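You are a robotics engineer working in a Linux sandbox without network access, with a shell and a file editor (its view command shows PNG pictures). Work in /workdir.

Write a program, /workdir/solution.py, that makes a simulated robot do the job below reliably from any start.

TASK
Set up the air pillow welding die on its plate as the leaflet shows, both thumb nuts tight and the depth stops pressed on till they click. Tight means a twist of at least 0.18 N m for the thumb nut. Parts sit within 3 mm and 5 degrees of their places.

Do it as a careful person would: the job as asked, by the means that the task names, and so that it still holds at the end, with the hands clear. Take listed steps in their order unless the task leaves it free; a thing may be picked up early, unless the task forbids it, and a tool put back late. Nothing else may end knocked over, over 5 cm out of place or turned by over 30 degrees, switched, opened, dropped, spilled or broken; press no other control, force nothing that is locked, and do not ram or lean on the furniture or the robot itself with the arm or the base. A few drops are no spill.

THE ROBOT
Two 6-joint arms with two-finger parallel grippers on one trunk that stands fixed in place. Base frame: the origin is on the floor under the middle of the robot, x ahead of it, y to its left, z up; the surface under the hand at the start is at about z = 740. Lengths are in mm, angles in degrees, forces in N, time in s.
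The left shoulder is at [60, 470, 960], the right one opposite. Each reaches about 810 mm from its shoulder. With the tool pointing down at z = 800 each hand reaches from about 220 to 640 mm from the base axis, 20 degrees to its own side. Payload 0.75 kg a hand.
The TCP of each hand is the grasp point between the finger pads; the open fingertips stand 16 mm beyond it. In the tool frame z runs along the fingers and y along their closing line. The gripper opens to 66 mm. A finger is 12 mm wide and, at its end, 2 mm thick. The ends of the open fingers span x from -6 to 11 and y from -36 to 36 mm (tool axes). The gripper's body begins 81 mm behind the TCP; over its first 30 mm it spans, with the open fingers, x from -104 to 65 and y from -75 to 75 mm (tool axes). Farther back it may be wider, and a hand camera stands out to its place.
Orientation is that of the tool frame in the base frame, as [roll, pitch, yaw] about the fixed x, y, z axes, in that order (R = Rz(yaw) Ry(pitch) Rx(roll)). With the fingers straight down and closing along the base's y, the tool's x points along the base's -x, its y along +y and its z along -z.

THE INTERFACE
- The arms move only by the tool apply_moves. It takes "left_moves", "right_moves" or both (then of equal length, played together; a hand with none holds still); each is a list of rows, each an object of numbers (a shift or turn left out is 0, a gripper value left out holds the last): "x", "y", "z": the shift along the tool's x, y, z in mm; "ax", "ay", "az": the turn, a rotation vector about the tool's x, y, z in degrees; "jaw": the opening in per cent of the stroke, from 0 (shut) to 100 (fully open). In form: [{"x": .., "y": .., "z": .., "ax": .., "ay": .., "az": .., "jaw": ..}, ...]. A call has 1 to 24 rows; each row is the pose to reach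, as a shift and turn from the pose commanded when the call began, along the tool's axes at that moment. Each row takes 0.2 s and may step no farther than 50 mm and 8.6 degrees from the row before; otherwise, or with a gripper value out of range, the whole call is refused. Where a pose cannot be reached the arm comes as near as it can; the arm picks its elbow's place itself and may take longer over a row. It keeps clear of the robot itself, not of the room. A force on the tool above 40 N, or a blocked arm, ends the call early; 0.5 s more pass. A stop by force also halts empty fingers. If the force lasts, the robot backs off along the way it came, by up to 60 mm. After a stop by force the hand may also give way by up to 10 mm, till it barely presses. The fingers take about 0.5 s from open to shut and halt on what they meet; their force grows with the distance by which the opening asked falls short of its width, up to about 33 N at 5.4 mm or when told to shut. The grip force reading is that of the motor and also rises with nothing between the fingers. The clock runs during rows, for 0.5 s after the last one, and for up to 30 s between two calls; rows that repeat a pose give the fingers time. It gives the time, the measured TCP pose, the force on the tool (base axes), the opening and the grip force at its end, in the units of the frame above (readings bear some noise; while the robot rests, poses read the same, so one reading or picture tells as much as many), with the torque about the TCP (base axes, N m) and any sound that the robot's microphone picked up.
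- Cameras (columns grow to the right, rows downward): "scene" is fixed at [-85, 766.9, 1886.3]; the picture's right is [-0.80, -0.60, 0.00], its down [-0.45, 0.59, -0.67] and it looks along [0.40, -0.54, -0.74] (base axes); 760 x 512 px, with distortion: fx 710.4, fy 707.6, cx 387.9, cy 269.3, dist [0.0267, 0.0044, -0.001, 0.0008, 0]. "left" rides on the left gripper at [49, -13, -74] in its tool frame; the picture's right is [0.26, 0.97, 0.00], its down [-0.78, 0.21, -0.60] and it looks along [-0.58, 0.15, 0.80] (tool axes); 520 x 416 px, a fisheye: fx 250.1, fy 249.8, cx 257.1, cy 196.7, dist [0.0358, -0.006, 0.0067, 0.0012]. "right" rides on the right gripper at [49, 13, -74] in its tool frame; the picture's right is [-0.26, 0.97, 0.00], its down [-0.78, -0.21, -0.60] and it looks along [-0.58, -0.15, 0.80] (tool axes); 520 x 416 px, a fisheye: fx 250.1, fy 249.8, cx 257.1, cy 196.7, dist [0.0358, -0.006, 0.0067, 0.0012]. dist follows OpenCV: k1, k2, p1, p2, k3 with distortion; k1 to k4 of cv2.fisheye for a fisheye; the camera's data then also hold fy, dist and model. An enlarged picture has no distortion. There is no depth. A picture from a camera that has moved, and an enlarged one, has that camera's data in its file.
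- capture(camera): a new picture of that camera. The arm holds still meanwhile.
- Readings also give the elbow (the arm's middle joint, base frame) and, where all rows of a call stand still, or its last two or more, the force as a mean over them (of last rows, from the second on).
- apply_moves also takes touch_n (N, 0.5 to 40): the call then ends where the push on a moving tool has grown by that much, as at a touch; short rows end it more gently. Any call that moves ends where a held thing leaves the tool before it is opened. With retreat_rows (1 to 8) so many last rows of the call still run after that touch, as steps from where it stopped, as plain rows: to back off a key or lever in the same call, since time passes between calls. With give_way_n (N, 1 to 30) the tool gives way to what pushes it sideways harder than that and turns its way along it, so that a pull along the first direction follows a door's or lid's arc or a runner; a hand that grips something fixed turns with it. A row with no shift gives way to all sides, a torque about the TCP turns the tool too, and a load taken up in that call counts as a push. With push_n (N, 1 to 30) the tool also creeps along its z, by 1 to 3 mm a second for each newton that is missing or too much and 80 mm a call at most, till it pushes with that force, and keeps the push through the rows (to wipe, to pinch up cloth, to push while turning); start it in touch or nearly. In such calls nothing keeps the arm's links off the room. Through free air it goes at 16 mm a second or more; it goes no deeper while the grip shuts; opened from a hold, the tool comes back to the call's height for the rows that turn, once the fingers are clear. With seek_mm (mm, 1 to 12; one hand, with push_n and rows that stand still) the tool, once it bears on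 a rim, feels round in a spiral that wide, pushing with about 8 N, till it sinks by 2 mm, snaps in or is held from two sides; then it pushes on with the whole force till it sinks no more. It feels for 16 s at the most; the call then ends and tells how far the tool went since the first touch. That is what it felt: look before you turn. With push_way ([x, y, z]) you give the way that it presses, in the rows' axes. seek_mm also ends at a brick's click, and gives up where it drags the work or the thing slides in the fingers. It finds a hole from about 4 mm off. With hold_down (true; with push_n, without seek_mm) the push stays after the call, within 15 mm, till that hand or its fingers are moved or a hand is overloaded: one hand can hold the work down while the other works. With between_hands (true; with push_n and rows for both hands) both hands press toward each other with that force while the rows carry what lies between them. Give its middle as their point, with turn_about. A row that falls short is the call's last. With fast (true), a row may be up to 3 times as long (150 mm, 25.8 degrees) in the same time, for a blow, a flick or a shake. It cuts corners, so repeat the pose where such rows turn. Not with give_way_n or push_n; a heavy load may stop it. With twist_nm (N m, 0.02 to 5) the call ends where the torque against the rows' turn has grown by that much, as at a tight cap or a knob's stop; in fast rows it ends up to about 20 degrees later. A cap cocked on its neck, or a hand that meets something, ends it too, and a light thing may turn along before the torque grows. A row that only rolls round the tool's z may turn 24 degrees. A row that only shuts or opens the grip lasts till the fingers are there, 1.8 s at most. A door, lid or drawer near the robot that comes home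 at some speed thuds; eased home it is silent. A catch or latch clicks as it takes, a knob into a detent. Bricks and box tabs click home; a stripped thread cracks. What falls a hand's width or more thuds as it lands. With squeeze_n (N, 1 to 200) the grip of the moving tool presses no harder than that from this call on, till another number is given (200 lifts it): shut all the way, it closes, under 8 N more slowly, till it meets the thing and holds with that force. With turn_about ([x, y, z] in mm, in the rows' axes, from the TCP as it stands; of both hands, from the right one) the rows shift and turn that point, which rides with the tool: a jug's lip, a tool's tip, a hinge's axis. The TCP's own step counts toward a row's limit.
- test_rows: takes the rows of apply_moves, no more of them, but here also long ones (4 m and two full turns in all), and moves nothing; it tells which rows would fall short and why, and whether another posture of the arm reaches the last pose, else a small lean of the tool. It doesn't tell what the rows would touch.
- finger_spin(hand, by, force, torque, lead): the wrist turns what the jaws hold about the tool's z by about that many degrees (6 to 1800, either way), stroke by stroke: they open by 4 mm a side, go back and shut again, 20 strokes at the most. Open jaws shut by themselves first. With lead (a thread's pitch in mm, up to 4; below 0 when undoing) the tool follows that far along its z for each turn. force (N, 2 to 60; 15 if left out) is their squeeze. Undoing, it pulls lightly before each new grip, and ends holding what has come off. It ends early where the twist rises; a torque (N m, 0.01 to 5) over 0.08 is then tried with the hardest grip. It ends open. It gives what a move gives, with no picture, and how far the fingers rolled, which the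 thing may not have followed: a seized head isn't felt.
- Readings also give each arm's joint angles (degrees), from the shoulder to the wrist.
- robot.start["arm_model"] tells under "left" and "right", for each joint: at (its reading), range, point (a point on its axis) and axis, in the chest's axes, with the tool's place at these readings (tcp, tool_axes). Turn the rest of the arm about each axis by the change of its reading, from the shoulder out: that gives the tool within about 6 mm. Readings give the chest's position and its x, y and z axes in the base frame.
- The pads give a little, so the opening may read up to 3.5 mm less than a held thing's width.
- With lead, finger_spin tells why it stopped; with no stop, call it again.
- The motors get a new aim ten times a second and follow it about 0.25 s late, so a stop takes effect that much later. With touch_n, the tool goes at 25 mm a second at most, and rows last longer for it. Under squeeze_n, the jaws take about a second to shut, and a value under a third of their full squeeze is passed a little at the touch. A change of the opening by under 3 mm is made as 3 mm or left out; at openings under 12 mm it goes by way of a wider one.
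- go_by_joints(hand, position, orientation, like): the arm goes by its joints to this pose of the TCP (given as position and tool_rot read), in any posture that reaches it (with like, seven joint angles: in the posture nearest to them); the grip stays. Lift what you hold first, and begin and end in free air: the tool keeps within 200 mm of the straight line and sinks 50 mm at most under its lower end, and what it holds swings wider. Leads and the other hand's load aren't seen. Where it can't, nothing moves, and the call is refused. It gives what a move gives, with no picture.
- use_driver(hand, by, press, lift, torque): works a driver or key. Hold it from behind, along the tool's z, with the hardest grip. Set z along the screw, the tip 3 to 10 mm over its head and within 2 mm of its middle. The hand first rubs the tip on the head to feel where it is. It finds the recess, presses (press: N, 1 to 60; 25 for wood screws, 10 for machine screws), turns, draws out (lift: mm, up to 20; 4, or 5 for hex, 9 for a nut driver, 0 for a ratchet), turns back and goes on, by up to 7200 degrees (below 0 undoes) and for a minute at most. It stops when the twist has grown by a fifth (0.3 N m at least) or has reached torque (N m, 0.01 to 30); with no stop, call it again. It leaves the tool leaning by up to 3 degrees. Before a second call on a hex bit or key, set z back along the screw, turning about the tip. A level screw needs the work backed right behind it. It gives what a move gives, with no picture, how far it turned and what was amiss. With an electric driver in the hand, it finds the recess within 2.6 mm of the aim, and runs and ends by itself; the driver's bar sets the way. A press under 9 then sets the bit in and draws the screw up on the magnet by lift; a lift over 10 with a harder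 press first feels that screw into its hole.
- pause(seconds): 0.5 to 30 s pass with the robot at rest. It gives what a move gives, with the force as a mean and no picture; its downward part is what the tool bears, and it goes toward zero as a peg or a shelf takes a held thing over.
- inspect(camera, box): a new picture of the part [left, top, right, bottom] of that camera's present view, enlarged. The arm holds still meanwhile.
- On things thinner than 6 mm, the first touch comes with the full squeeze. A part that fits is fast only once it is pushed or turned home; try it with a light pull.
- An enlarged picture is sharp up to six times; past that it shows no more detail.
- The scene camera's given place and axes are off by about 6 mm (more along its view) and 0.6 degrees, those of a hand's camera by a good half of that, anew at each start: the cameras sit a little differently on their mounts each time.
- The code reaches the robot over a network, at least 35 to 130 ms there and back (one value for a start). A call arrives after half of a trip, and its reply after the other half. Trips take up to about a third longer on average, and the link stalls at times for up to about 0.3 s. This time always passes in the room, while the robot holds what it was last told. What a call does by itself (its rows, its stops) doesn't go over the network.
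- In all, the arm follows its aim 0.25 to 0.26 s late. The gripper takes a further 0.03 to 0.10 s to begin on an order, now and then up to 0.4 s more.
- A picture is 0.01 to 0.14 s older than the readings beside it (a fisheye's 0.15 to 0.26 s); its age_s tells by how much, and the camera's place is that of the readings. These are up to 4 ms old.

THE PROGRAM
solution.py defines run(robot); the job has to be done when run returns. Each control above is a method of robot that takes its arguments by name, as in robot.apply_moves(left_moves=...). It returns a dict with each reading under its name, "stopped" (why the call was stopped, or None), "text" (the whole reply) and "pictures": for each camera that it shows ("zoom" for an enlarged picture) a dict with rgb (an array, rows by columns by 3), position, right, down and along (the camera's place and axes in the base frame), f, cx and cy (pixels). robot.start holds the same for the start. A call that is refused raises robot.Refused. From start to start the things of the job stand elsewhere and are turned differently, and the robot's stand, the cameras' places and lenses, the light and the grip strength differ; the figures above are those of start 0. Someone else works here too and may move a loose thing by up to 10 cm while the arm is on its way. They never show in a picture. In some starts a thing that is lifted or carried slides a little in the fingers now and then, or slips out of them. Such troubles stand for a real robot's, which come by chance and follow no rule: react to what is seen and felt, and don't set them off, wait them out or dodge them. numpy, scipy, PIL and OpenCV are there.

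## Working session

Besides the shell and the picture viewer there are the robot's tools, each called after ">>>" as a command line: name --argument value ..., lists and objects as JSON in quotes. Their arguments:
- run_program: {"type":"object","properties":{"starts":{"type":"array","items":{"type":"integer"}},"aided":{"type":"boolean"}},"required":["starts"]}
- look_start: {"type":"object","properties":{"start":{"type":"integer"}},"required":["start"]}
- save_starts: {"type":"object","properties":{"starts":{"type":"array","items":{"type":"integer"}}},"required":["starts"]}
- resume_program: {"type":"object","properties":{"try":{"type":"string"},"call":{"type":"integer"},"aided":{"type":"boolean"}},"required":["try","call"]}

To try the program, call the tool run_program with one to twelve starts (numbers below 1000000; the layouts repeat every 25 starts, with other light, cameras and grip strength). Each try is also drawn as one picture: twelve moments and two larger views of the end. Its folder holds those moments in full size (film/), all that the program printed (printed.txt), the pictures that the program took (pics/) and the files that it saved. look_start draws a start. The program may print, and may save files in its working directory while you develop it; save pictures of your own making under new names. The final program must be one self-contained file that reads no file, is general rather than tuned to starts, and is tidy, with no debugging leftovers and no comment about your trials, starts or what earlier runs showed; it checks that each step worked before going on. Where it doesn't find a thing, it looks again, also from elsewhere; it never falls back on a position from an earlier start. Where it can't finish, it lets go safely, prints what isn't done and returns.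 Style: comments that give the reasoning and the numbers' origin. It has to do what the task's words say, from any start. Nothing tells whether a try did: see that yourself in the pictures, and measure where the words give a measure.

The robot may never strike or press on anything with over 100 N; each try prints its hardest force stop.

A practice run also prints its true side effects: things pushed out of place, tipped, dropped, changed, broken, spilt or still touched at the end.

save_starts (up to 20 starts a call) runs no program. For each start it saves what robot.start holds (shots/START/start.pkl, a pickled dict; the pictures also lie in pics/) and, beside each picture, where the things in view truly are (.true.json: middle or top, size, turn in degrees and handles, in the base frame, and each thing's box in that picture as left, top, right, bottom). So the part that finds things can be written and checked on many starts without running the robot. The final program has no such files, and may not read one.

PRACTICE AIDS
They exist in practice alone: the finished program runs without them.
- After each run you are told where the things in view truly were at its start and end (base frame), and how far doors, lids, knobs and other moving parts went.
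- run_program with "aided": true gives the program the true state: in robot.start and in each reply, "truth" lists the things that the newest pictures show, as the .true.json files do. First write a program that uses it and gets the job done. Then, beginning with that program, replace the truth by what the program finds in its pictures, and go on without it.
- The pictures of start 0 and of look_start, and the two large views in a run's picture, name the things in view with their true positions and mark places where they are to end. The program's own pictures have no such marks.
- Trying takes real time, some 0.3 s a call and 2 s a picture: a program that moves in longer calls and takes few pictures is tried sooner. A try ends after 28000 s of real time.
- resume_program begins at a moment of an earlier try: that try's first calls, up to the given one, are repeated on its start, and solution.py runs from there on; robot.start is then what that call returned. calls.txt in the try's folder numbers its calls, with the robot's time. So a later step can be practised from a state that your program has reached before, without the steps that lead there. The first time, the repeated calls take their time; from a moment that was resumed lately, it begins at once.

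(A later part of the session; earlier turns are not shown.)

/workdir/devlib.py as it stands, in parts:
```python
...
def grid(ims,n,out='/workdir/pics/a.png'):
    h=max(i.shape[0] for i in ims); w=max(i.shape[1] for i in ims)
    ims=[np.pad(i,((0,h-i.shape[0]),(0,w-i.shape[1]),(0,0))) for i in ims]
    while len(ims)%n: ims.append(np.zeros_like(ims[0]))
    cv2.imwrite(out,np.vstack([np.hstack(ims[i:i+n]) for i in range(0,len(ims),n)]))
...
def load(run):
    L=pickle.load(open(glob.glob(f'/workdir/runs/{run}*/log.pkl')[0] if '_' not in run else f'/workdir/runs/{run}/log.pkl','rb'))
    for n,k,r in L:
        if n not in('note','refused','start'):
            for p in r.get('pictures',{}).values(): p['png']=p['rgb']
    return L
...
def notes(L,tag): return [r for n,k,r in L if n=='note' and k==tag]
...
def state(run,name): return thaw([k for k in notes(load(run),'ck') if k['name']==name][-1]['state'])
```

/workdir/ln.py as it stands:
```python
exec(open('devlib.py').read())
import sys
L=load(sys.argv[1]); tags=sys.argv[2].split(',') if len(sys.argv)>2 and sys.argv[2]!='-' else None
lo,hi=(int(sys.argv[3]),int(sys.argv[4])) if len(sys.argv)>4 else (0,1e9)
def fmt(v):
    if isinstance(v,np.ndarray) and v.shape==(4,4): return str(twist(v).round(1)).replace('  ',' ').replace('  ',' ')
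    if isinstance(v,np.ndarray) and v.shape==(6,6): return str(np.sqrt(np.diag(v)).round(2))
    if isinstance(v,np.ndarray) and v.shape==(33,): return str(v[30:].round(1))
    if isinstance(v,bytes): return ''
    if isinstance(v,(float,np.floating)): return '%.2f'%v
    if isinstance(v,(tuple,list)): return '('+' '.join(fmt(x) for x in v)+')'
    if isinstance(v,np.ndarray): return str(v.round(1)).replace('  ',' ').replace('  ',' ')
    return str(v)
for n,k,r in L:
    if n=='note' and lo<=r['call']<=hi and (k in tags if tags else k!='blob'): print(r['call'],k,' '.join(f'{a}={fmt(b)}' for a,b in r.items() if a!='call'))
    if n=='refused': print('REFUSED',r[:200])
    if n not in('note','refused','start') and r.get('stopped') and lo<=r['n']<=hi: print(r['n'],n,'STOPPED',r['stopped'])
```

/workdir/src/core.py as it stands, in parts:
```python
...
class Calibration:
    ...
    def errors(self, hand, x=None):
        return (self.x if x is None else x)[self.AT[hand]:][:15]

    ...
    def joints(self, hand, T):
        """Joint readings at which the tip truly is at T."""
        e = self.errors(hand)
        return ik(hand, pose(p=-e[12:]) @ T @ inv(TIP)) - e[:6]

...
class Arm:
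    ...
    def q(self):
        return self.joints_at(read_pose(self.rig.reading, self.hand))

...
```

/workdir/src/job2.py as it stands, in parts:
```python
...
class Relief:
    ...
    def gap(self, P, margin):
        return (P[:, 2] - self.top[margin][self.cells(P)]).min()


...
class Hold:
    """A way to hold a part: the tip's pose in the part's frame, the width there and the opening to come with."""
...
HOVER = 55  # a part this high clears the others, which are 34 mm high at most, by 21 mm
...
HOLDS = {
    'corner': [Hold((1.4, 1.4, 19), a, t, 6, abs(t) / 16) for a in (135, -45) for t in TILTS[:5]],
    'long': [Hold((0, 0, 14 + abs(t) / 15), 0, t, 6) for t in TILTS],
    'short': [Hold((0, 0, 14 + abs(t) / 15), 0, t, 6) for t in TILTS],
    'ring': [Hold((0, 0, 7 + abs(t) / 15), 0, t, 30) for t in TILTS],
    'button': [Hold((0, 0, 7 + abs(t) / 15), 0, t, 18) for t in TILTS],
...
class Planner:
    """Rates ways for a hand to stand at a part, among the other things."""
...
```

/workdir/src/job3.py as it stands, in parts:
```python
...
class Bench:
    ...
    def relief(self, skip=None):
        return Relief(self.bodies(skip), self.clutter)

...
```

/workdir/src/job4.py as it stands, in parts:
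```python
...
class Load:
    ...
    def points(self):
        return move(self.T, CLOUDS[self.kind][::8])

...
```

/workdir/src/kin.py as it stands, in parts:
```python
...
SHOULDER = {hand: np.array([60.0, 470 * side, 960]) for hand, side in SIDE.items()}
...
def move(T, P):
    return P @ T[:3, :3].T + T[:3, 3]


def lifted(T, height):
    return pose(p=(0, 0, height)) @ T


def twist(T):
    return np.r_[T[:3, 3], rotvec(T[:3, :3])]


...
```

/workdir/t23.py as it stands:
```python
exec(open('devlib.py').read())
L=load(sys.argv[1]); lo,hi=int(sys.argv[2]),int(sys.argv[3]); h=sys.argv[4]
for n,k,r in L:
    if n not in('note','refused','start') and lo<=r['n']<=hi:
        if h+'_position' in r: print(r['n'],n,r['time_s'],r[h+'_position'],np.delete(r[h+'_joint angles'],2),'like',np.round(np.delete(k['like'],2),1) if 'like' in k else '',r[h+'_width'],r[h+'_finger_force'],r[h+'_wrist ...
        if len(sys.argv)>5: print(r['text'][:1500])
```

```bash
cd /workdir; python ln.py 031_start8 trouble,seat,lower,plan,close,load,ck 1020 1135 | grep -v REFUSED | cut -c1-220; for s in 3 6 7 9; do python ln.py 031_start$s seat | grep stop | head -3| cut -c1-200; done; cat t25.py
```

```text
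1022 seat kind=nut error=[ 0.1 0.6 -0.8 1.3 -0.8 0.1] share=0.68 count=147
1022 ck name=p15 state=
1022 plan kind=stop cost=4.44 hand=left tilt=32 relay=False
1035 load kind=stop d=[-1.6 -0.3 -0.2 0.1 -0.1 0.3] share=0.86 count=154 cov=[0.69 0.14 0.4  0.51 0.75 2.79] width=16.30
1043 load kind=stop d=[-0.1 -0. -0.1 0.6 0.2 -0. ] share=0.89 count=117 cov=[0.46 0.14 0.32 0.7  1.69 1.48] width=16.30
1044 lower kind=stop p=[ 0. 2.4 5.5 0.4 -0. 0.2] high=-2.50 force=(-9.70 5.40 3.00)
1052 seat kind=stop error=[ 0.6 0.2 0.8 -0.1 0. 0.1] share=1.00 count=42
1056 seat kind=stop error=[0. 0. 0. 0. 0. 0.] share=0.00 count=0
1056 trouble text=a stop is no longer on its pin
1056 ck name=r1056 state=
1124 go_by_joints STOPPED stopped (left hand): the arm was blocked (hand on the robot's body); the commanded pose is now the measured one
1124 trouble text=an arm was stopped on its way
1124 ck name=r1124 state=
457 apply_moves STOPPED stopped in row 16 (left hand): the force on the tool passed its limit at 40 N (the readings are from after the stop); the commanded pose is now the measured one
885 apply_moves STOPPED stopped in row 14 (left hand): the torque grew by the amount asked; the commanded pose is now the measured one
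981 apply_moves STOPPED stopped in row 13 (right hand): the torque grew by the amount asked; the commanded pose is now the measured one
1051 apply_moves STOPPED stopped in row 14 (left hand): the torque grew by the amount asked; the commanded pose is now the measured one
1153 apply_moves STOPPED stopped in row 13 (right hand): the torque grew by the amount asked; the commanded pose is now the measured one
1208 seat kind=stop error=[0. 0. 0. 0. 0. 0.] share=0.00 count=0
870 apply_moves STOPPED stopped in row 14 (left hand): the torque grew by the amount asked; the commanded pose is now the measured one
970 apply_moves STOPPED stopped in row 14 (right hand): the torque grew by the amount asked; the commanded pose is now the measured one
1024 seat kind=stop error=[ 0.4 0.6 0.3 -0.2 0.1 0. ] share=0.86 count=19
915 apply_moves STOPPED stopped in row 14 (left hand): the torque grew by the amount asked; the commanded pose is now the measured one
1012 apply_moves STOPPED stopped in row 13 (right hand): the torque grew by the amount asked; the commanded pose is now the measured one
1076 seat kind=stop error=[ 0.7 1. 0.7 -0.3 0.3 -0. ] share=1.00 count=42
exec(open('devlib.py').read())
L=load(sys.argv[1]); want=None if len(sys.argv)<4 else list(map(int,sys.argv[3].split(',')))
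ims=[]
for n,k,r in L:
    if n in('capture','inspect') and (r['n'] in want if want else sys.argv[2] in(n,'all')):
        im=np.ascontiguousarray(pic(r)['rgb'][:,:,::-1]); im=cv2.resize(im,None,fx=416/im.shape[0],fy=416/im.shape[0]); cv2.putText(im,str(r['n']),(5,20),0,.6,(0,255,255),2); ims.append(im)
grid(ims[-12:],3)
```

```bash
cd /workdir; python t25.py 031_start8 all 1041,1042,1043,1051,1052,1055,1056; for s in 3 6 7 9; do python ln.py 031_start$s seat | grep "kind=stop" | head -4| cut -c1-200; echo; done;  python ln.py 031_start3 - 440 470 | grep -v REFUSED | cut -c1-220
```

```text
1034 seat kind=stop error=[ 0.9 -0.1 0.7 -0.1 0.3 0. ] share=1.00 count=38
1038 seat kind=stop error=[0. 0. 0. 0. 0. 0.] share=0.00 count=0

1208 seat kind=stop error=[0. 0. 0. 0. 0. 0.] share=0.00 count=0
1212 seat kind=stop error=[-1. 0.2 0.4 -0.1 -0.3 -0. ] share=1.00 count=27
1216 seat kind=stop error=[0. 0. 0. 0. 0. 0.] share=0.00 count=0

1024 seat kind=stop error=[ 0.4 0.6 0.3 -0.2 0.1 0. ] share=0.86 count=19
1028 seat kind=stop error=[-1.1 -0.8 0.4 0.3 -0.4 -0. ] share=0.90 count=27
1032 seat kind=stop error=[0. 0. 0. 0. 0. 0.] share=0.00 count=0

1076 seat kind=stop error=[ 0.7 1. 0.7 -0.3 0.3 -0. ] share=1.00 count=42
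1080 seat kind=stop error=[0. 0. 0. 0. 0. 0.] share=0.00 count=0

441 load kind=long d=[-0.1 -0.2 -0. 0.3 0.2 -0.2] share=0.69 count=203 cov=[1.46 0.07 0.3  0.19 0.67 0.15] width=5.60
445 plate share=0.98 count=135 x=[361.   -0.    0.3]
449 plate share=0.89 count=193 x=[361.   -0.    0.3]
449 load kind=long d=[-0. 0.1 0. 0.1 1.8 0.4] share=0.89 count=234 cov=[0.5  0.08 0.3  0.17 1.12 0.21] width=5.60
449 lined d=[-0.4 -0.1 1.2 0. 2. 0.1]
450 lower kind=long p=[ 1.3 -0.5 17.1 0.3 -0.2 0.1] high=-1.89 force=(-5.70 12.80 -2.80)
456 lined d=[-0.7 -0.5 0.4 -0.2 0.1 -0.1]
457 apply_moves STOPPED stopped in row 16 (left hand): the force on the tool passed its limit at 40 N (the readings are from after the stop); the commanded pose is now the measured one
457 lower kind=long p=[ 2. 0.9 1.1 -6.6 -0.7 -0.1] high=1.10 force=(-1.00 1.60 -3.20)
465 plate share=0.90 count=351 x=[361.    0.    0.3]
465 seat kind=long error=[-0. 0.8 0.2 -0. 0. -0.1] share=0.64 count=203
465 ck name=p5 state=
465 plan kind=short cost=13.57 hand=right tilt=32 relay=True
469 spot kind=short T0=[ 599.9 -221.4 739.6 -0.1 -0. -3.4] T=[ 600.3 -220.5 739.5 -0.3 0. -3.5] share=0.96 count=102
```

View /workdir/pics/a.png

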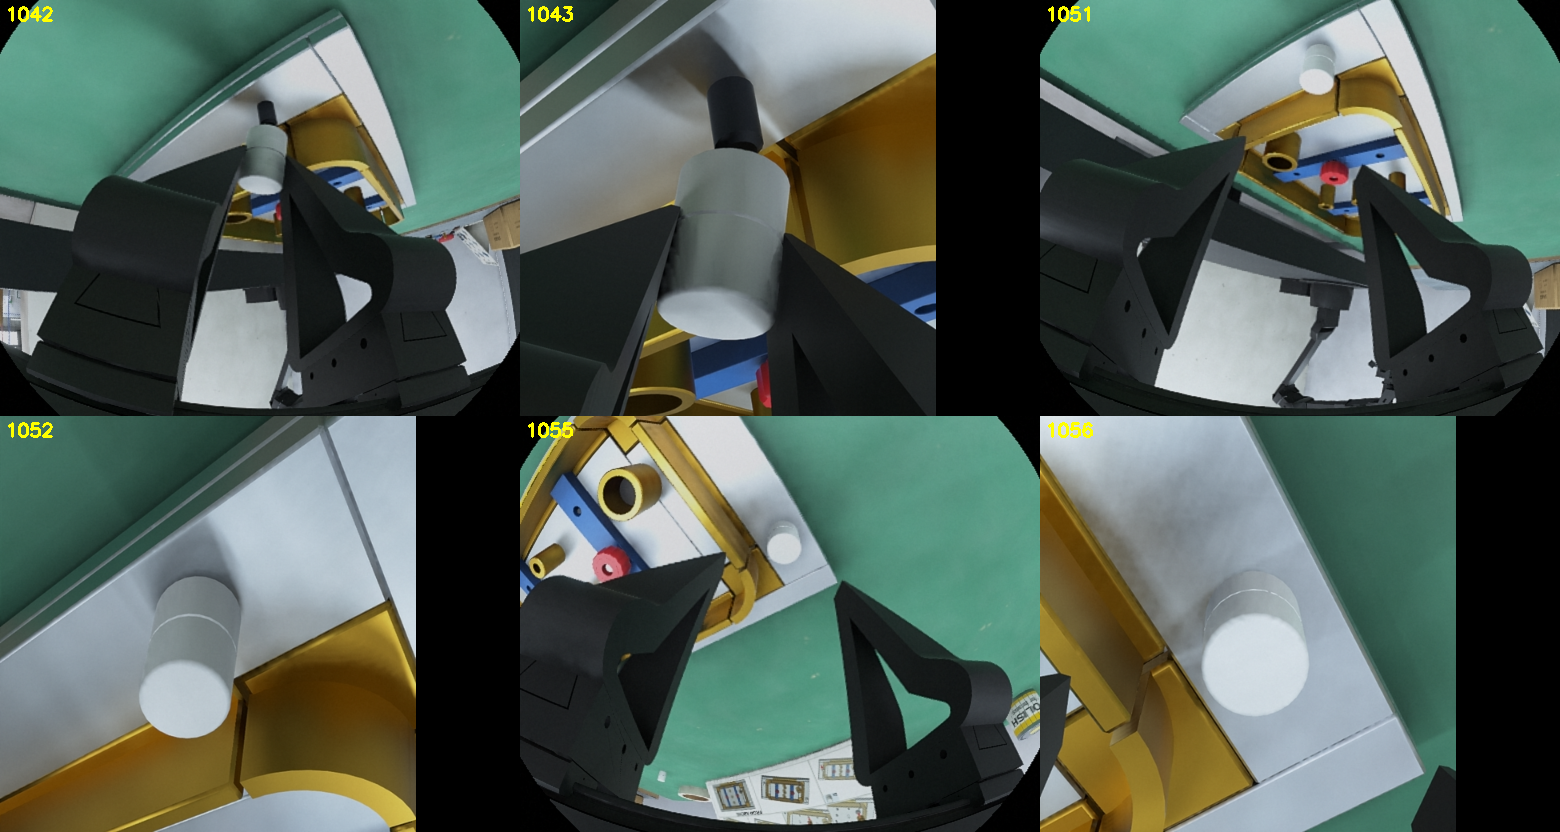

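```bash
cd /workdir; cat > t34.py <<'E'
exec(open('devlib.py').read())
ims=[]
for run,ck,kind in (('031_start0','p10','button'),('031_start10','p10','button'),('031_start11','p10','button'),('031_start2','p6','short'),('031_start4','p6','short')):
    b=state(run,ck); part=[p for p in b.loose if p.kind==kind][0]; rel=b.relief(part); pl=Planner(b.cal,rel,kind); hand='left' if part.T[1,3]>0 else 'right'
    print(run,twist(part.T).round(), 'dist',np.linalg.norm((part.T[:3,3]-SHOULDER[hand])[:2]).round(),'offs',b.cal.errors(hand)[[1,2,4,12,13,14]])
    for h in HOLDS[kind][-3:]+[Hold((0,0,11),0,56,18)]:
        tips=part.T@pl.turns@h.T; q=b.cal.joints(hand,tips); i=np.argmin(np.nan_to_num(q[:,1],nan=999))
        t,bd=(move(tips[i],P) for P in h.points[14])
        print('  ',h.tilt,q[i].round(1),'gaps',round(rel.gap(t,2),1),round(rel.gap(bd,6),1),b.cal.joints(hand,lifted(tips[i],HOVER)).round())
    im=cv2.applyColorMap(np.clip((b.relief().top[2]-740)*4,0,255).astype(np.uint8),cv2.COLORMAP_JET)[::-1,::-1][30:400,80:620]; ims.append(im)
grid(ims,3)
E
python t34.py; python - <<'E'
exec(open('/workdir/devlib.py').read())
L=load('031_start8'); print({h:[j['range'] for j in L[0][2]['arm_model'][h]['joints']] if 'joints' in L[0][2]['arm_model'][h] else list(L[0][2]['arm_model'][h]) for h in ['left']})
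for r in notes(L,'blob'):
    if 1056<r['call']<1125: print(r['colour'],r['at'],r['n'],r['found'])
for n,k,r in L:
    if n=='go_by_joints' and 1119<r['n']<1125: print(r['n'],k['hand'],np.round(k['position']),np.round(k['like']))
E
```

```text
031_start0 [ 748.  219.  740.   -0.    0. -179.] dist 732.0 offs [ 0.18 -0.25 -1.18 -1.13 -1.77 -0.32]
   38 [18.9 78.  20.   1.8 45.3 -1.7] gaps 6.5 32.0 [19. 72. 22.  2. 49. -2.]
   44 [19.  69.9 39.4  1.4 28.  -1.3] gaps 6.5 30.0 [19. 64. 41.  1. 33. -1.]
   50 [19.  66.9 48.8  0.3 15.6 -0.3] gaps 6.5 19.7 [19. 60. 51.  1. 20. -1.]
   56 [19.  65.7 55.  -7.   4.5  7.1] gaps 6.9 9.4 [19. 59. 58. -2.  9.  2.]
031_start10 [ 762. -250.  740.   -0.   -0.   23.] dist 735.0 offs [-0.07 -0.19  0.42  2.12 -1.05  0.9 ]
   38 [19.9 80.3 15.9 -8.9 45.8 10.1] gaps 6.5 40.3 [20. 73. 20. -9. 49. 10.]
   44 [ 20.1  70.7  38.3 -12.4  27.2  13.7] gaps 6.5 30.1 [ 20.  64.  40. -11.  32.  13.]
   50 [ 20.2  67.7  47.9 -20.1  14.9  21.5] gaps 6.5 19.7 [ 20.  61.  50. -17.  19.  18.]
   56 [ 20.3  66.5  54.2 -55.1   5.4  56.5] gaps 6.9 9.4 [ 20.  59.  57. -35.   9.  36.]
031_start11 [ 753.  224.  740.   -0.   -0. -180.] dist 736.0 offs [-0.2   0.21 -1.62  0.65 -0.15 -0.85]
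   38 [17. nan nan nan nan nan] gaps -24.7 -79.1 [17. nan nan nan nan nan]
   44 [19.9 71.1 37.1 -0.9 29.5  0.7] gaps 6.6 30.2 [20. 65. 39. -1. 34.  1.]
   50 [19.9 67.9 47.  -0.6 16.8  0.4] gaps 6.6 19.8 [20. 61. 49. -1. 21.  0.]
   56 [19.9 66.6 53.5  1.4  5.6 -1.6] gaps 7.0 9.5 [20. 60. 56.  0. 10. -0.]
031_start2 [ 732. -166.  739.    0.    0.  168.] dist 738.0 offs [ 0.42 -0.36 -1.32 -2.06 -0.92  1.8 ]
   38 [18.4  nan  nan  nan  nan  nan] gaps 12.6 22.3 [18. nan nan nan nan nan]
   44 [17.8  nan  nan  nan  nan  nan] gaps 12.6 19.9 [18. nan nan nan nan nan]
   50 [17.3  nan  nan  nan  nan  nan] gaps 12.6 10.0 [17. nan nan nan nan nan]
   56 [16.9  nan  nan  nan  nan  nan] gaps 6.0 -2.9 [17. nan nan nan nan nan]
031_start4 [ 729. -197.  741.   -0.    0.  174.] dist 723.0 offs [-0.01 -0.03 -1.96  0.42  1.01  2.11]
   38 [18.2  nan  nan  nan  nan  nan] gaps 14.0 47.9 [18. nan nan nan nan nan]
   44 [ 29.1  74.6  28.7 -38.2  46.   56.8] gaps 14.0 30.9 [ 29.  68.  31. -36.  50.  54.]
   50 [ 30.   71.   39.5 -52.5  38.4  71.3] gaps 14.0 22.4 [ 30.  64.  42. -49.  41.  66.]
   56 [ 30.8  70.7  45.1 -69.6  34.8  88.6] gaps 7.4 9.8 [ 31.  63.  49. -65.  36.  83.]
{'left': ['at', 'range', 'point', 'axis', 'slides', 'tcp', 'tool_axes']}
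brass [ 829.31 -209.54  740.  ] 110 (None, 0.0, 0)
brass [840.35 -44.71 740.  ] 170 (None, 0.0, 0)
brass [876.   422.56 740.  ] 132 (None, 0.0, 0)
pale [151.  39. 740.] 108 (None, 0.0, 0)
pale [150. 242. 740.] 105 (None, 0.0, 0)
pale [ 154. -241.  740.] 75 (None, 0.0, 0)
pale [153. -44. 740.] 26 (None, 0.0, 0)
pale [ 388. -699.  740.] 102 (None, 0.0, 0)
pale [ 559. -697.  740.] 80 (None, 0.0, 0)
pale [866. -76. 740.] 133 (None, 0.0, 0)
pale [ 896. -419.  740.] 1381 (None, 0.0, 0)
pale [869. -39. 740.] 167 (None, 0.0, 0)
pale [904. 426. 740.] 830 (None, 0.0, 0)
1124 left [142.  30. 839.] [  79.   26.    0.   97.    1.   54. -142.]
```

View /workdir/pics/a.png

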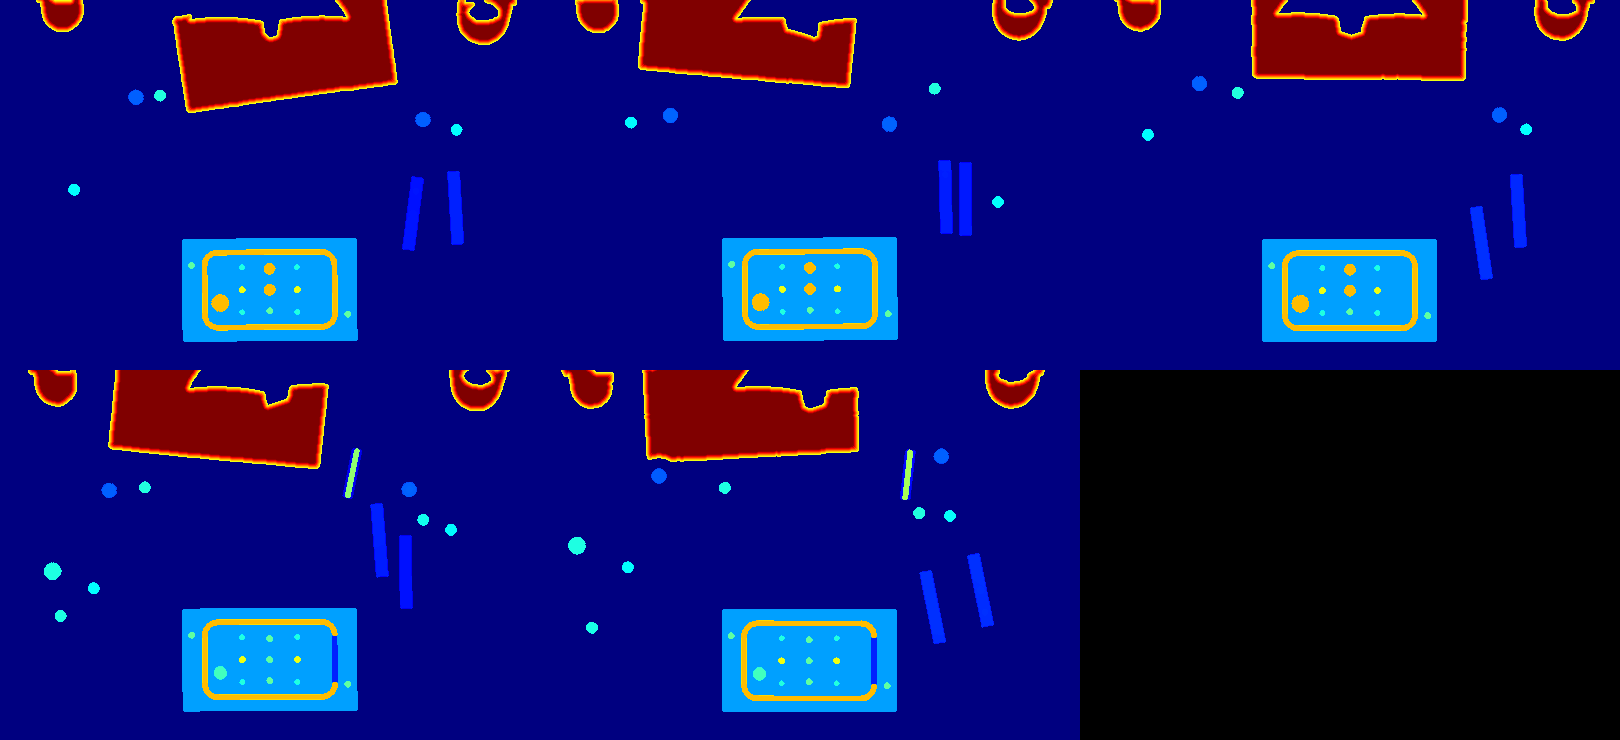

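```bash
cd /workdir; python - <<'E'
exec(open('/workdir/devlib.py').read())
L=load('031_start8'); print(L[0][2]['arm_model']['left']['range'])
E
for s in 1 5; do echo == $s; python ln.py 031_start$s plan,trouble,close,shut,load | grep -v "REFUSED\|STOPPED" | grep -B7 -A2 "slipped" | cut -c1-170; done; echo == 6;  python ln.py 031_start6 plan,trouble,lower,load,lined | grep -v "REFUSED\|STOPPED" | grep -B15 -A8 "does not go" | cut -c1-150
```

```text
[[-175.0, 175.0], [-104.0, 70.0], [0.0, 0.0], [2.0, 178.0], [-175.0, 175.0], [-105.0, 126.0], [-175.0, 175.0]]
== 1
430 plan kind=long cost=0.27 hand=left tilt=0 relay=False
440 shut width=5.80 held=[ -0.1 0. 14.3 -0.3 -180.  0.3] tip=[568.5 240. 754.1 4.6 179.9 -0.2]
442 load kind=long d=[ 0.1 0.4 0. -0. -0.1 -0.5] share=0.66 count=175 cov=[1.44 0.1  0.3  0.28 0.62 0.15] width=5.80
450 load kind=long d=[-0. -0.1 0. -0. 1.9 0.4] share=0.77 count=175 cov=[0.5  0.1  0.3  0.27 1.02 0.22] width=5.80
463 plan kind=short cost=13.35 hand=right tilt=32 relay=True
474 shut width=5.50 held=[ 7.2 0. 13.6 0. -148.2 0. ] tip=[ 612.7 -221.5 756. -8.3 147.7 2.5]
476 load kind=short d=[-1.7 0. -0.1 -0.2 0.5 -0.2] share=0.90 count=230 cov=[0.28 0.09 0.28 0.17 0.28 0.11] width=5.50
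477 trouble text=a short has slipped out of the fingers
544 close colour=brass at=[ 614. -220. 740.] looks=2 found=(short 0.94 213) T=[ 613. -219.6 740.  0.2 -0.  8.6]
544 plan kind=short cost=13.30 hand=right tilt=32 relay=True
--
565 plan kind=short cost=5.90 hand=left tilt=-32 relay=False
576 shut width=5.50 held=[ -8.3 0. 14.3 0.2 148.1 -0.1] tip=[ 520.5 0.6 756.1 109.3 -109.3 31.5]
578 load kind=short d=[-0.6 0.5 0. 0.1 0.1 -0.5] share=0.80 count=299 cov=[0.38 0.07 0.3  0.14 0.73 0.16] width=5.50
588 load kind=short d=[ 0.2 0.1 -0. 0.1 0.2 0.3] share=0.89 count=305 cov=[0.21 0.07 0.25 0.13 1.27 0.25] width=5.50
602 plan kind=short cost=0.31 hand=right tilt=0 relay=False
613 shut width=5.50 held=[ -0.1 0. 13.3 -0.8 180. -0.2] tip=[ 425.7 -210.2 752.5 -3.3 179.9 -0.2]
615 load kind=short d=[-0.5 0.1 0. 0. -0.5 0.2] share=0.80 count=206 cov=[0.24 0.1  0.29 0.27 0.44 0.13] width=5.50
616 trouble text=a short has slipped out of the fingers
686 close colour=brass at=[ 424. -192.1 740. ] looks=3 found=(short 0.79 208) T=[ 424.3 -208.2 749.5 -100.9 -2.9 2.4]
686 trouble text=no short can be brought to its place
== 5
426 plan kind=long cost=0.63 hand=left tilt=-8 relay=False
437 shut width=5.70 held=[ -2. 0. 15.4 0.2 172.1 0.1] tip=[ 521.1 231.6 755.3 -11.1 -171.9 -1.1]
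439 load kind=long d=[-0.1 0.3 -0. 0.1 0.2 0.1] share=0.66 count=238 cov=[1.28 0.07 0.29 0.17 0.54 0.11] width=5.70
448 load kind=long d=[ 0. 0.2 0.1 -0.1 -0.6 0. ] share=0.67 count=224 cov=[0.5  0.08 0.29 0.18 0.41 0.13] width=5.70
460 plan kind=long cost=0.28 hand=left tilt=0 relay=False
470 shut width=5.70 held=[ 0.8 0. 14.7 -0.1 -179.6 0.2] tip=[549.6 293.2 754.8 -3.6 179.6 0. ]
472 load kind=long d=[ 0.2 0.4 0. 0.3 -0.2 -0. ] share=0.71 count=224 cov=[1.31 0.06 0.29 0.18 0.51 0.11] width=5.70
473 trouble text=a long has slipped out of the fingers
545 close colour=brass at=[548.2 327.5 740. ] looks=3 found=(long 0.95 360) T=[ 547.8 310.9 749. -100.9 -2.6 2. ]
545 trouble text=no long can be brought to its place
== 6
693 lower kind=button p=[ 0.6 -0.7 1.5 0.3 -0.1 -0.2] high=1.49 force=(-5.50 -7.80 6.40)
701 plan kind=button cost=1.42 hand=left tilt=16 relay=False
714 load kind=button d=[-0.4 -0.3 0.6 -0.6 0.6 0. ] share=0.82 count=193 cov=[0.39 0.16 0.4  0.41 0.55 2.79] width=15.90
723 load kind=button d=[ 0. -0.2 0.8 1.4 1.4 0. ] share=0.29 count=50 cov=[0.47 0.2  0.6  0.77 1.78 1.5 ] width=15.50
739 lined d=[-2.1 -0.7 0.4 -0. 0.3 -0. ]
740 lower kind=button p=[ 2.2 0.9 5.9 -0.2 -0. -0. ] high=5.91 force=(-5.30 10.90 11.80)
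745 load kind=button d=[ 0.1 -0.3 1.1 1.4 1.3 0. ] share=0.36 count=69 cov=[0.47 0.21 0.48 0.69 1.54 1.5 ] width=15.50
761 lined d=[-1.2 2.2 3.2 0.3 0.1 -0.1]
762 lower kind=button p=[ 2.6 -4.8 17.8 -1.7 -0.5 -0.1] high=17.85 force=(0.30 2.50 17.90)
767 load kind=button d=[ 0.1 -0.3 2.3 1.4 1.4 0. ] share=0.32 count=62 cov=[0.47 0.25 0.47 0.72 1.5  1.49] width=15.50
777 lined d=[-1.5 -0.4 0.9 0.1 0.1 -0.1]
778 lower kind=button p=[ 1.6 0.8 7.5 -0.5 -0. 0.1] high=7.52 force=(-5.50 9.20 11.40)
783 load kind=button d=[ 0.1 -0.3 1.6 1.5 1.3 0. ] share=0.36 count=69 cov=[0.46 0.22 0.48 0.7  1.52 1.49] width=15.50
799 lined d=[-1.8 2.3 3.6 0.1 0.3 0.2]
800 lower kind=button p=[ 2.8 -5.5 18.1 -2. -0.4 -0.1] high=18.06 force=(4.60 -5.30 19.20)
801 trouble text=a button does not go in
872 plan kind=button cost=1.67 hand=left tilt=-16 relay=False
886 load kind=button d=[-0.7 -0.1 0.1 -0.2 0.1 0.1] share=0.53 count=136 cov=[0.28 0.24 0.53 0.54 0.6  2.59] width=16.60
896 load kind=button d=[-0.1 -0.1 0.1 -0.1 0.2 -0. ] share=0.58 count=144 cov=[0.23 0.22 1.14 0.49 0.38 1.44] width=16.60
896 lined d=[-0.3 0.4 1.6 0.2 0.4 -0.1]
897 lower kind=button p=[ 0.1 1. -0.3 -0. 0.1 -0.1] high=-0.33 force=(-4.10 8.10 5.10)
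905 plan kind=bar cost=1.49 hand=right tilt=8 relay=False
918 load kind=bar d=[-2. 0.1 0.1 0.3 0.2 0.1] share=0.91 count=440 cov=[0.2  0.06 0.26 0.51 0.23 0.07] width=18.90
926 load kind=bar d=[-0.3 0.2 0.6 0.2 0.6 -0.2] share=0.92 count=434 cov=[0.19 0.07 0.28 0.65 0.23 0.07] width=18.90
```

```bash
cd /workdir; python t25.py 031_start6 all 713,714,722,723,745,767,885,886; python t23.py 031_start6 714 724 left | cut -c1-200
```

```text
715 apply_moves 776.2 [630.5, 226.8, 820.5] [23.2 53.2 52.2 -0.4 58.6  3.6] like  15.9 33.4 [9.7, -4.6, -4.8] [0.09, 0.12, 0.06]  
716 apply_moves 781.3 [331.9, 5.5, 835.6] [  55.2   52.7   50.    12.2   86.4 -127.7] like  15.5 32.9 [7.0, -9.7, -3.5] [0.01, -0.13, 0.07]  
717 apply_moves 782.2 [313.9, 0.9, 837.3] [  56.7   52.7   50.    13.    88.  -134.1] like  15.5 32.7 [3.1, -2.8, -3.4] [0.07, -0.06, 0.02]  
718 pause 783.3 [314.0, 0.8, 837.6] [  56.7   52.7   50.    13.    88.  -134.1] like  15.5 33.0 [2.8, -3.8, -4.3] [0.11, -0.04, 0.08]  
720 go_by_joints 785.1 [311.0, 8.2, 799.6] [  56.1   43.    76.2   16.8   58.  -143.3] like [  55.9   40.7   76.5   16.9   57.6 -143.4] 15.5 32.6 [6.8, -11.0, -4.6] [0.08, -0.03, 0.06]  
721 pause 786.2 [310.9, 8.5, 799.6] [  56.1   42.9   76.4   16.8   57.9 -143.4] like  15.5 32.7 [6.3, -10.2, -3.7] [0.09, 0.07, 0.07]  
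724 go_by_joints 787.8 [311.4, 8.4, 799.4] [  56.1   44.    74.2   16.3   60.6 -142.5] like [  55.9   43.9   73.    16.2   60.7 -142.1] 15.5 32.9 [-6.5, 10.8, 4.9] [-0.06, 0.01, -0.06]  
```

View /workdir/pics/a.png

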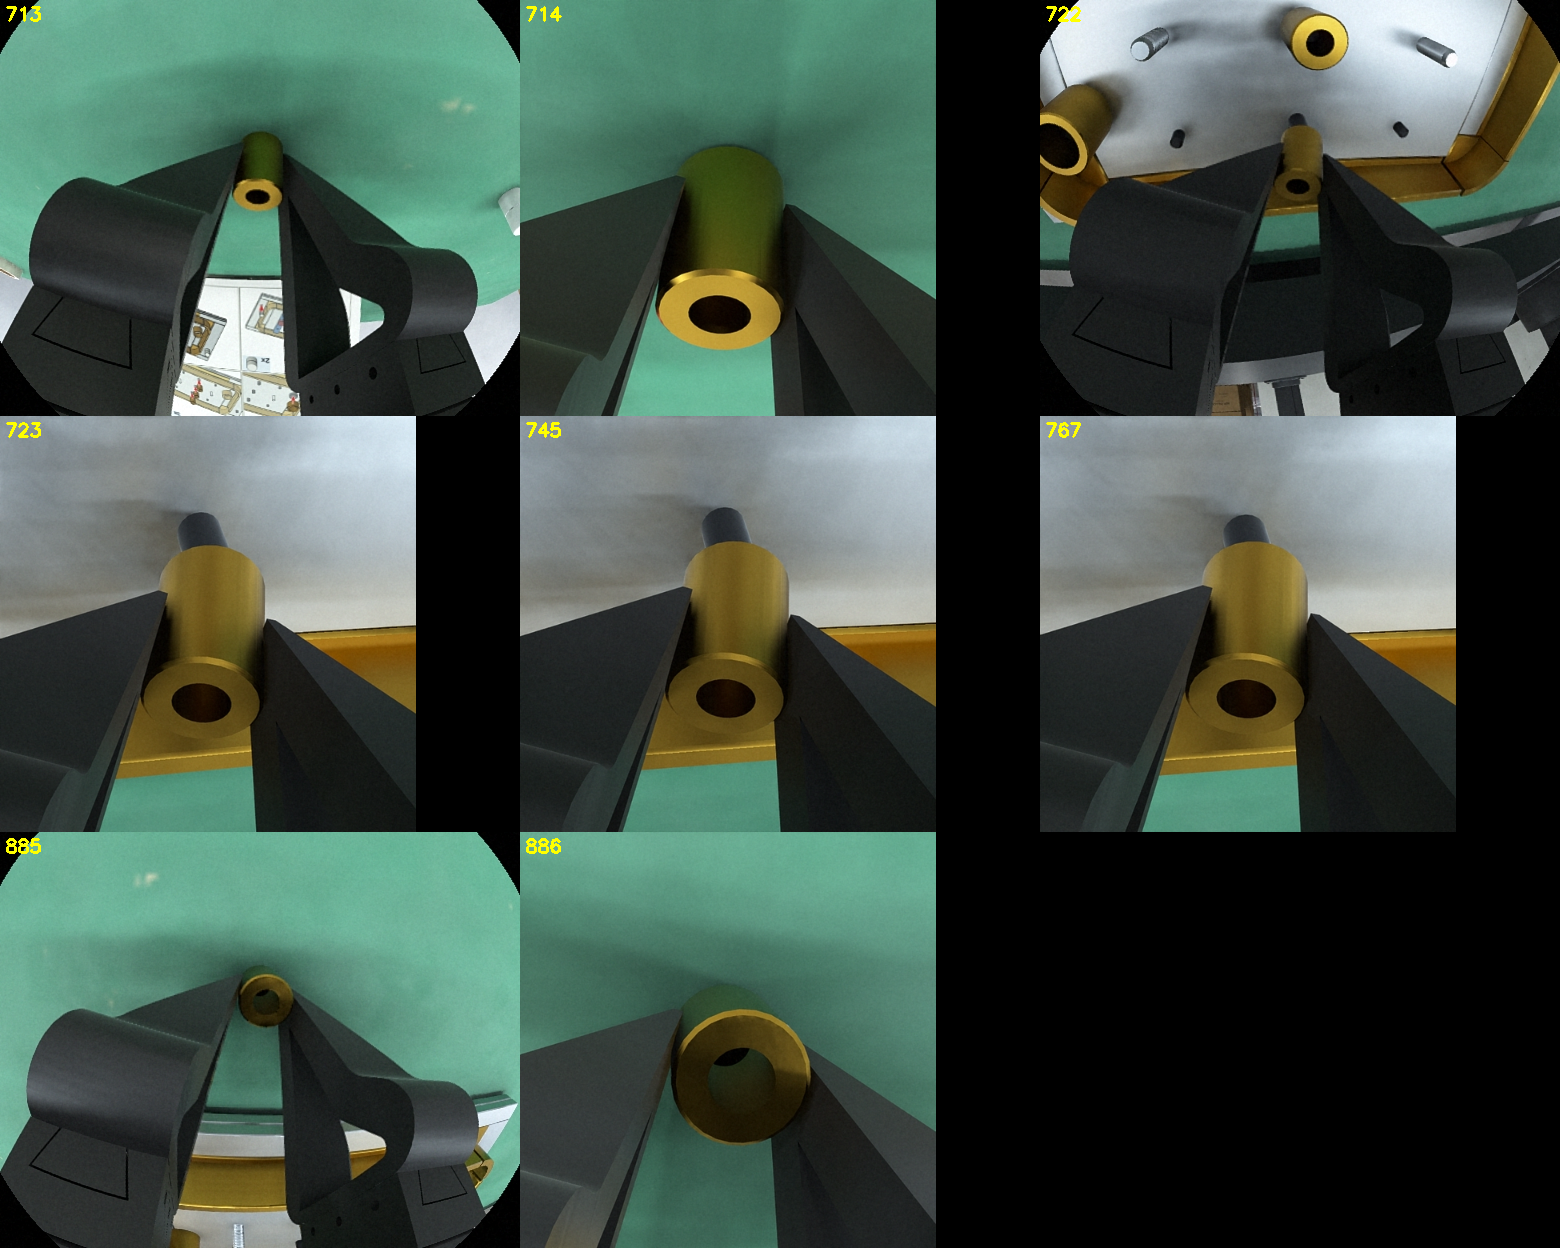

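```bash
cd /workdir
python t23.py 031_start8 1122 1125 left | cut -c1-200; python ln.py 031_start8 drag | grep drag | sed -n '10p;15p;20p;25p' | cut -c1-200; python - <<'E'
exec(open('/workdir/devlib.py').read())
for run in ('031_start1','031_start5'):
    L=load(run)
    print([ (r['call'],r['at'],r['found']) for r in notes(L,'blob') if r['call']>400 and r['n']>300 and r['colour']=='brass' and r['at'][0]<700][:3])
L=load('031_start8')
print([r['text'][:400] for n,k,r in L if n=='go_by_joints' and r['n']==1124])
# statistics over the batch
import collections
S=collections.defaultdict(list)
for s in range(12):
    L=load(f'031_start{s}')
    for r in notes(L,'load'): S['load',r['kind']].append(r['share'])
    for r in notes(L,'seat'): S['seat',r['kind']].append(np.r_[np.abs(r['error']),r['share']])
    for r in notes(L,'lower'): S['high',r['kind']].append(r['high'])
    for r in notes(L,'tighten'): print(s,'tighten',round(r['friction'],2),np.round(r['felt'],2))
for k,v in sorted(S.items()):
    v=np.array(v)
    if k[0]=='seat': print(k,len(v),v[:,:6].max(0),v[:,6].min())
    else: print(k,len(v),np.sort(v)[:5] if k[0]=='load' else np.sort(v)[-6:])
E
```

```text
1122 apply_moves 1313.6 [187.9, 52.0, 850.6] [72.7 24.  98.1  0.8 56.  10. ] like  66.0 0.1 [-2.0, 7.5, 2.1] [-0.12, 0.01, 0.17]  
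1124 go_by_joints 1315.6 [182.5, 47.3, 851.2] [ 73.5  24.1  97.8   0.7  55.7 -13.7] like [  79.2   26.3   96.7    0.8   54.1 -142.4] 66.0 0.1 [-0.8, -0.3, -0.3] [-0.03, -0.08, -0.14] stopped (left han
1125 go_by_joints 1318.0 [287.0, 479.0, 977.3] [ -2.9 -23.8 129.6   0.7  72.6  -4. ] like [ -3.2 -24.5 129.6   0.8  72.9  -3.7] 66.0 0.0 [6.7, 0.5, 0.8] [-0.02, -0.09, -0.15]  
136 drag done=36.11 l=[-128.1 113.8 16.5] r=[-128.1 -114.3 13.5] w=(16.50 16.50) f=(13.80 15.80)
156 drag done=58.27 l=[-150.8 114. 16.5] r=[-150.3 -114.4 14.1] w=(16.50 16.50) f=(12.50 13.70)
176 drag done=79.00 l=[-171.2 114. 16.6] r=[-171. -114.5 14.5] w=(16.50 16.50) f=(16.20 13.70)
196 drag done=102.33 l=[-195.1 113.7 16. ] r=[-194.3 -114. 14.9] w=(16.50 16.50) f=(12.00 15.80)
[(538, array([ 614., -220.,  740.]), ('short', 0.968503937007874, 123)), (677, array([ 423.97, -192.1 ,  740.  ]), ('short', 0.2903225806451613, 63))]
[(534, array([548.23, 327.52, 740.  ]), ('long', 0.46634615384615385, 97))]
['time_s: 1315.6\nleft_position: [182.5, 47.3, 851.2]\nleft_tool_rot: [-180.0, 2.5, 93.2]\nleft_wrist_force: [-0.8, -0.3, -0.3]\nleft_moment: [-0.03, -0.08, -0.14]\nleft_width: 66.0\nleft_finger_force: 0.1\nleft_joint angles: [73.5, 24.1, 0.0, 97.8, 0.7, 55.7, -13.7]\nleft_elbow: [110.0, 300.1, 1209.1]\nright_position: [276.6, -471.2, 976.3]\nright_tool_rot: [175.0, -2.3, 173.6]\nright_wrist_force: [2.8, 1.1, ']
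3 tighten 0.06 [0.3  0.46]
3 tighten 0.12 [0.24 0.43 0.46]
6 tighten 0.09 [0.14 0.15 0.2  0.2  0.37 0.38]
6 tighten 0.09 [0.42 0.5 ]
7 tighten 0.07 [0.31 0.43]
7 tighten 0.1 [0.32 0.28 0.19 0.24 0.39 0.5 ]
8 tighten 0.1 [0.38 0.46]
8 tighten 0.09 [0.45 0.42]
9 tighten 0.09 [0.55 0.4 ]
9 tighten 0.08 [0.14 0.2  0.3  0.38]
('high', 'bar') 11 [ 0.58  1.01  1.08  1.11  1.16 19.67]
('high', 'button') 25 [ 1.41  1.49  5.91  7.52 17.85 18.06]
('high', 'corner') 48 [0.65 0.7  0.72 0.93 0.96 1.74]
('high', 'long') 46 [1.2  1.49 1.51 1.61 1.63 2.63]
('high', 'nut') 11 [0.99 1.18 1.58 1.8  2.13 2.52]
('high', 'ring') 8 [0.61 0.7  0.76 0.82 1.04 1.3 ]
('high', 'short') 38 [0.79 0.86 0.96 1.04 3.76 3.92]
('high', 'stop') 18 [14.89 16.08 16.1  18.   18.79 23.03]
('load', 'bar') 21 [0.8  0.8  0.81 0.81 0.83]
('load', 'button') 50 [0.29 0.32 0.36 0.36 0.53]
('load', 'corner') 99 [0.57 0.6  0.65 0.66 0.67]
('load', 'long') 47 [0.34 0.47 0.55 0.56 0.59]
('load', 'nut') 21 [0.45 0.46 0.5  0.51 0.52]
('load', 'ring') 16 [0.57 0.72 0.76 0.76 0.8 ]
('load', 'short') 53 [0.56 0.6  0.63 0.66 0.68]
('load', 'stop') 29 [0.14 0.36 0.4  0.47 0.47]
('seat', 'bar') 10 [0.66 0.62 1.25 2.98 0.45 0.3 ] 0.94
('seat', 'button') 21 [0.61 0.83 0.51 0.27 0.96 0.28] 0.835820895522388
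('seat', 'corner') 48 [1.16 1.38 3.14 3.32 2.92 1.91] 0.5057034220532319
('seat', 'long') 25 [0.17 0.93 3.64 3.77 2.14 0.31] 0.25707547169811323
('seat', 'nut') 30 [1.79 1.24 1.52 1.26 1.65 0.34] 0.5392670157068062
('seat', 'ring') 8 [0.68 1.01 0.9  0.81 2.13 0.33] 0.8885941644562334
('seat', 'short') 19 [1.44 1.21 5.22 4.09 1.94 0.29] 0.5625
('seat', 'stop') 12 [1.07 1.03 0.84 0.29 0.38 0.11] 0.0
```

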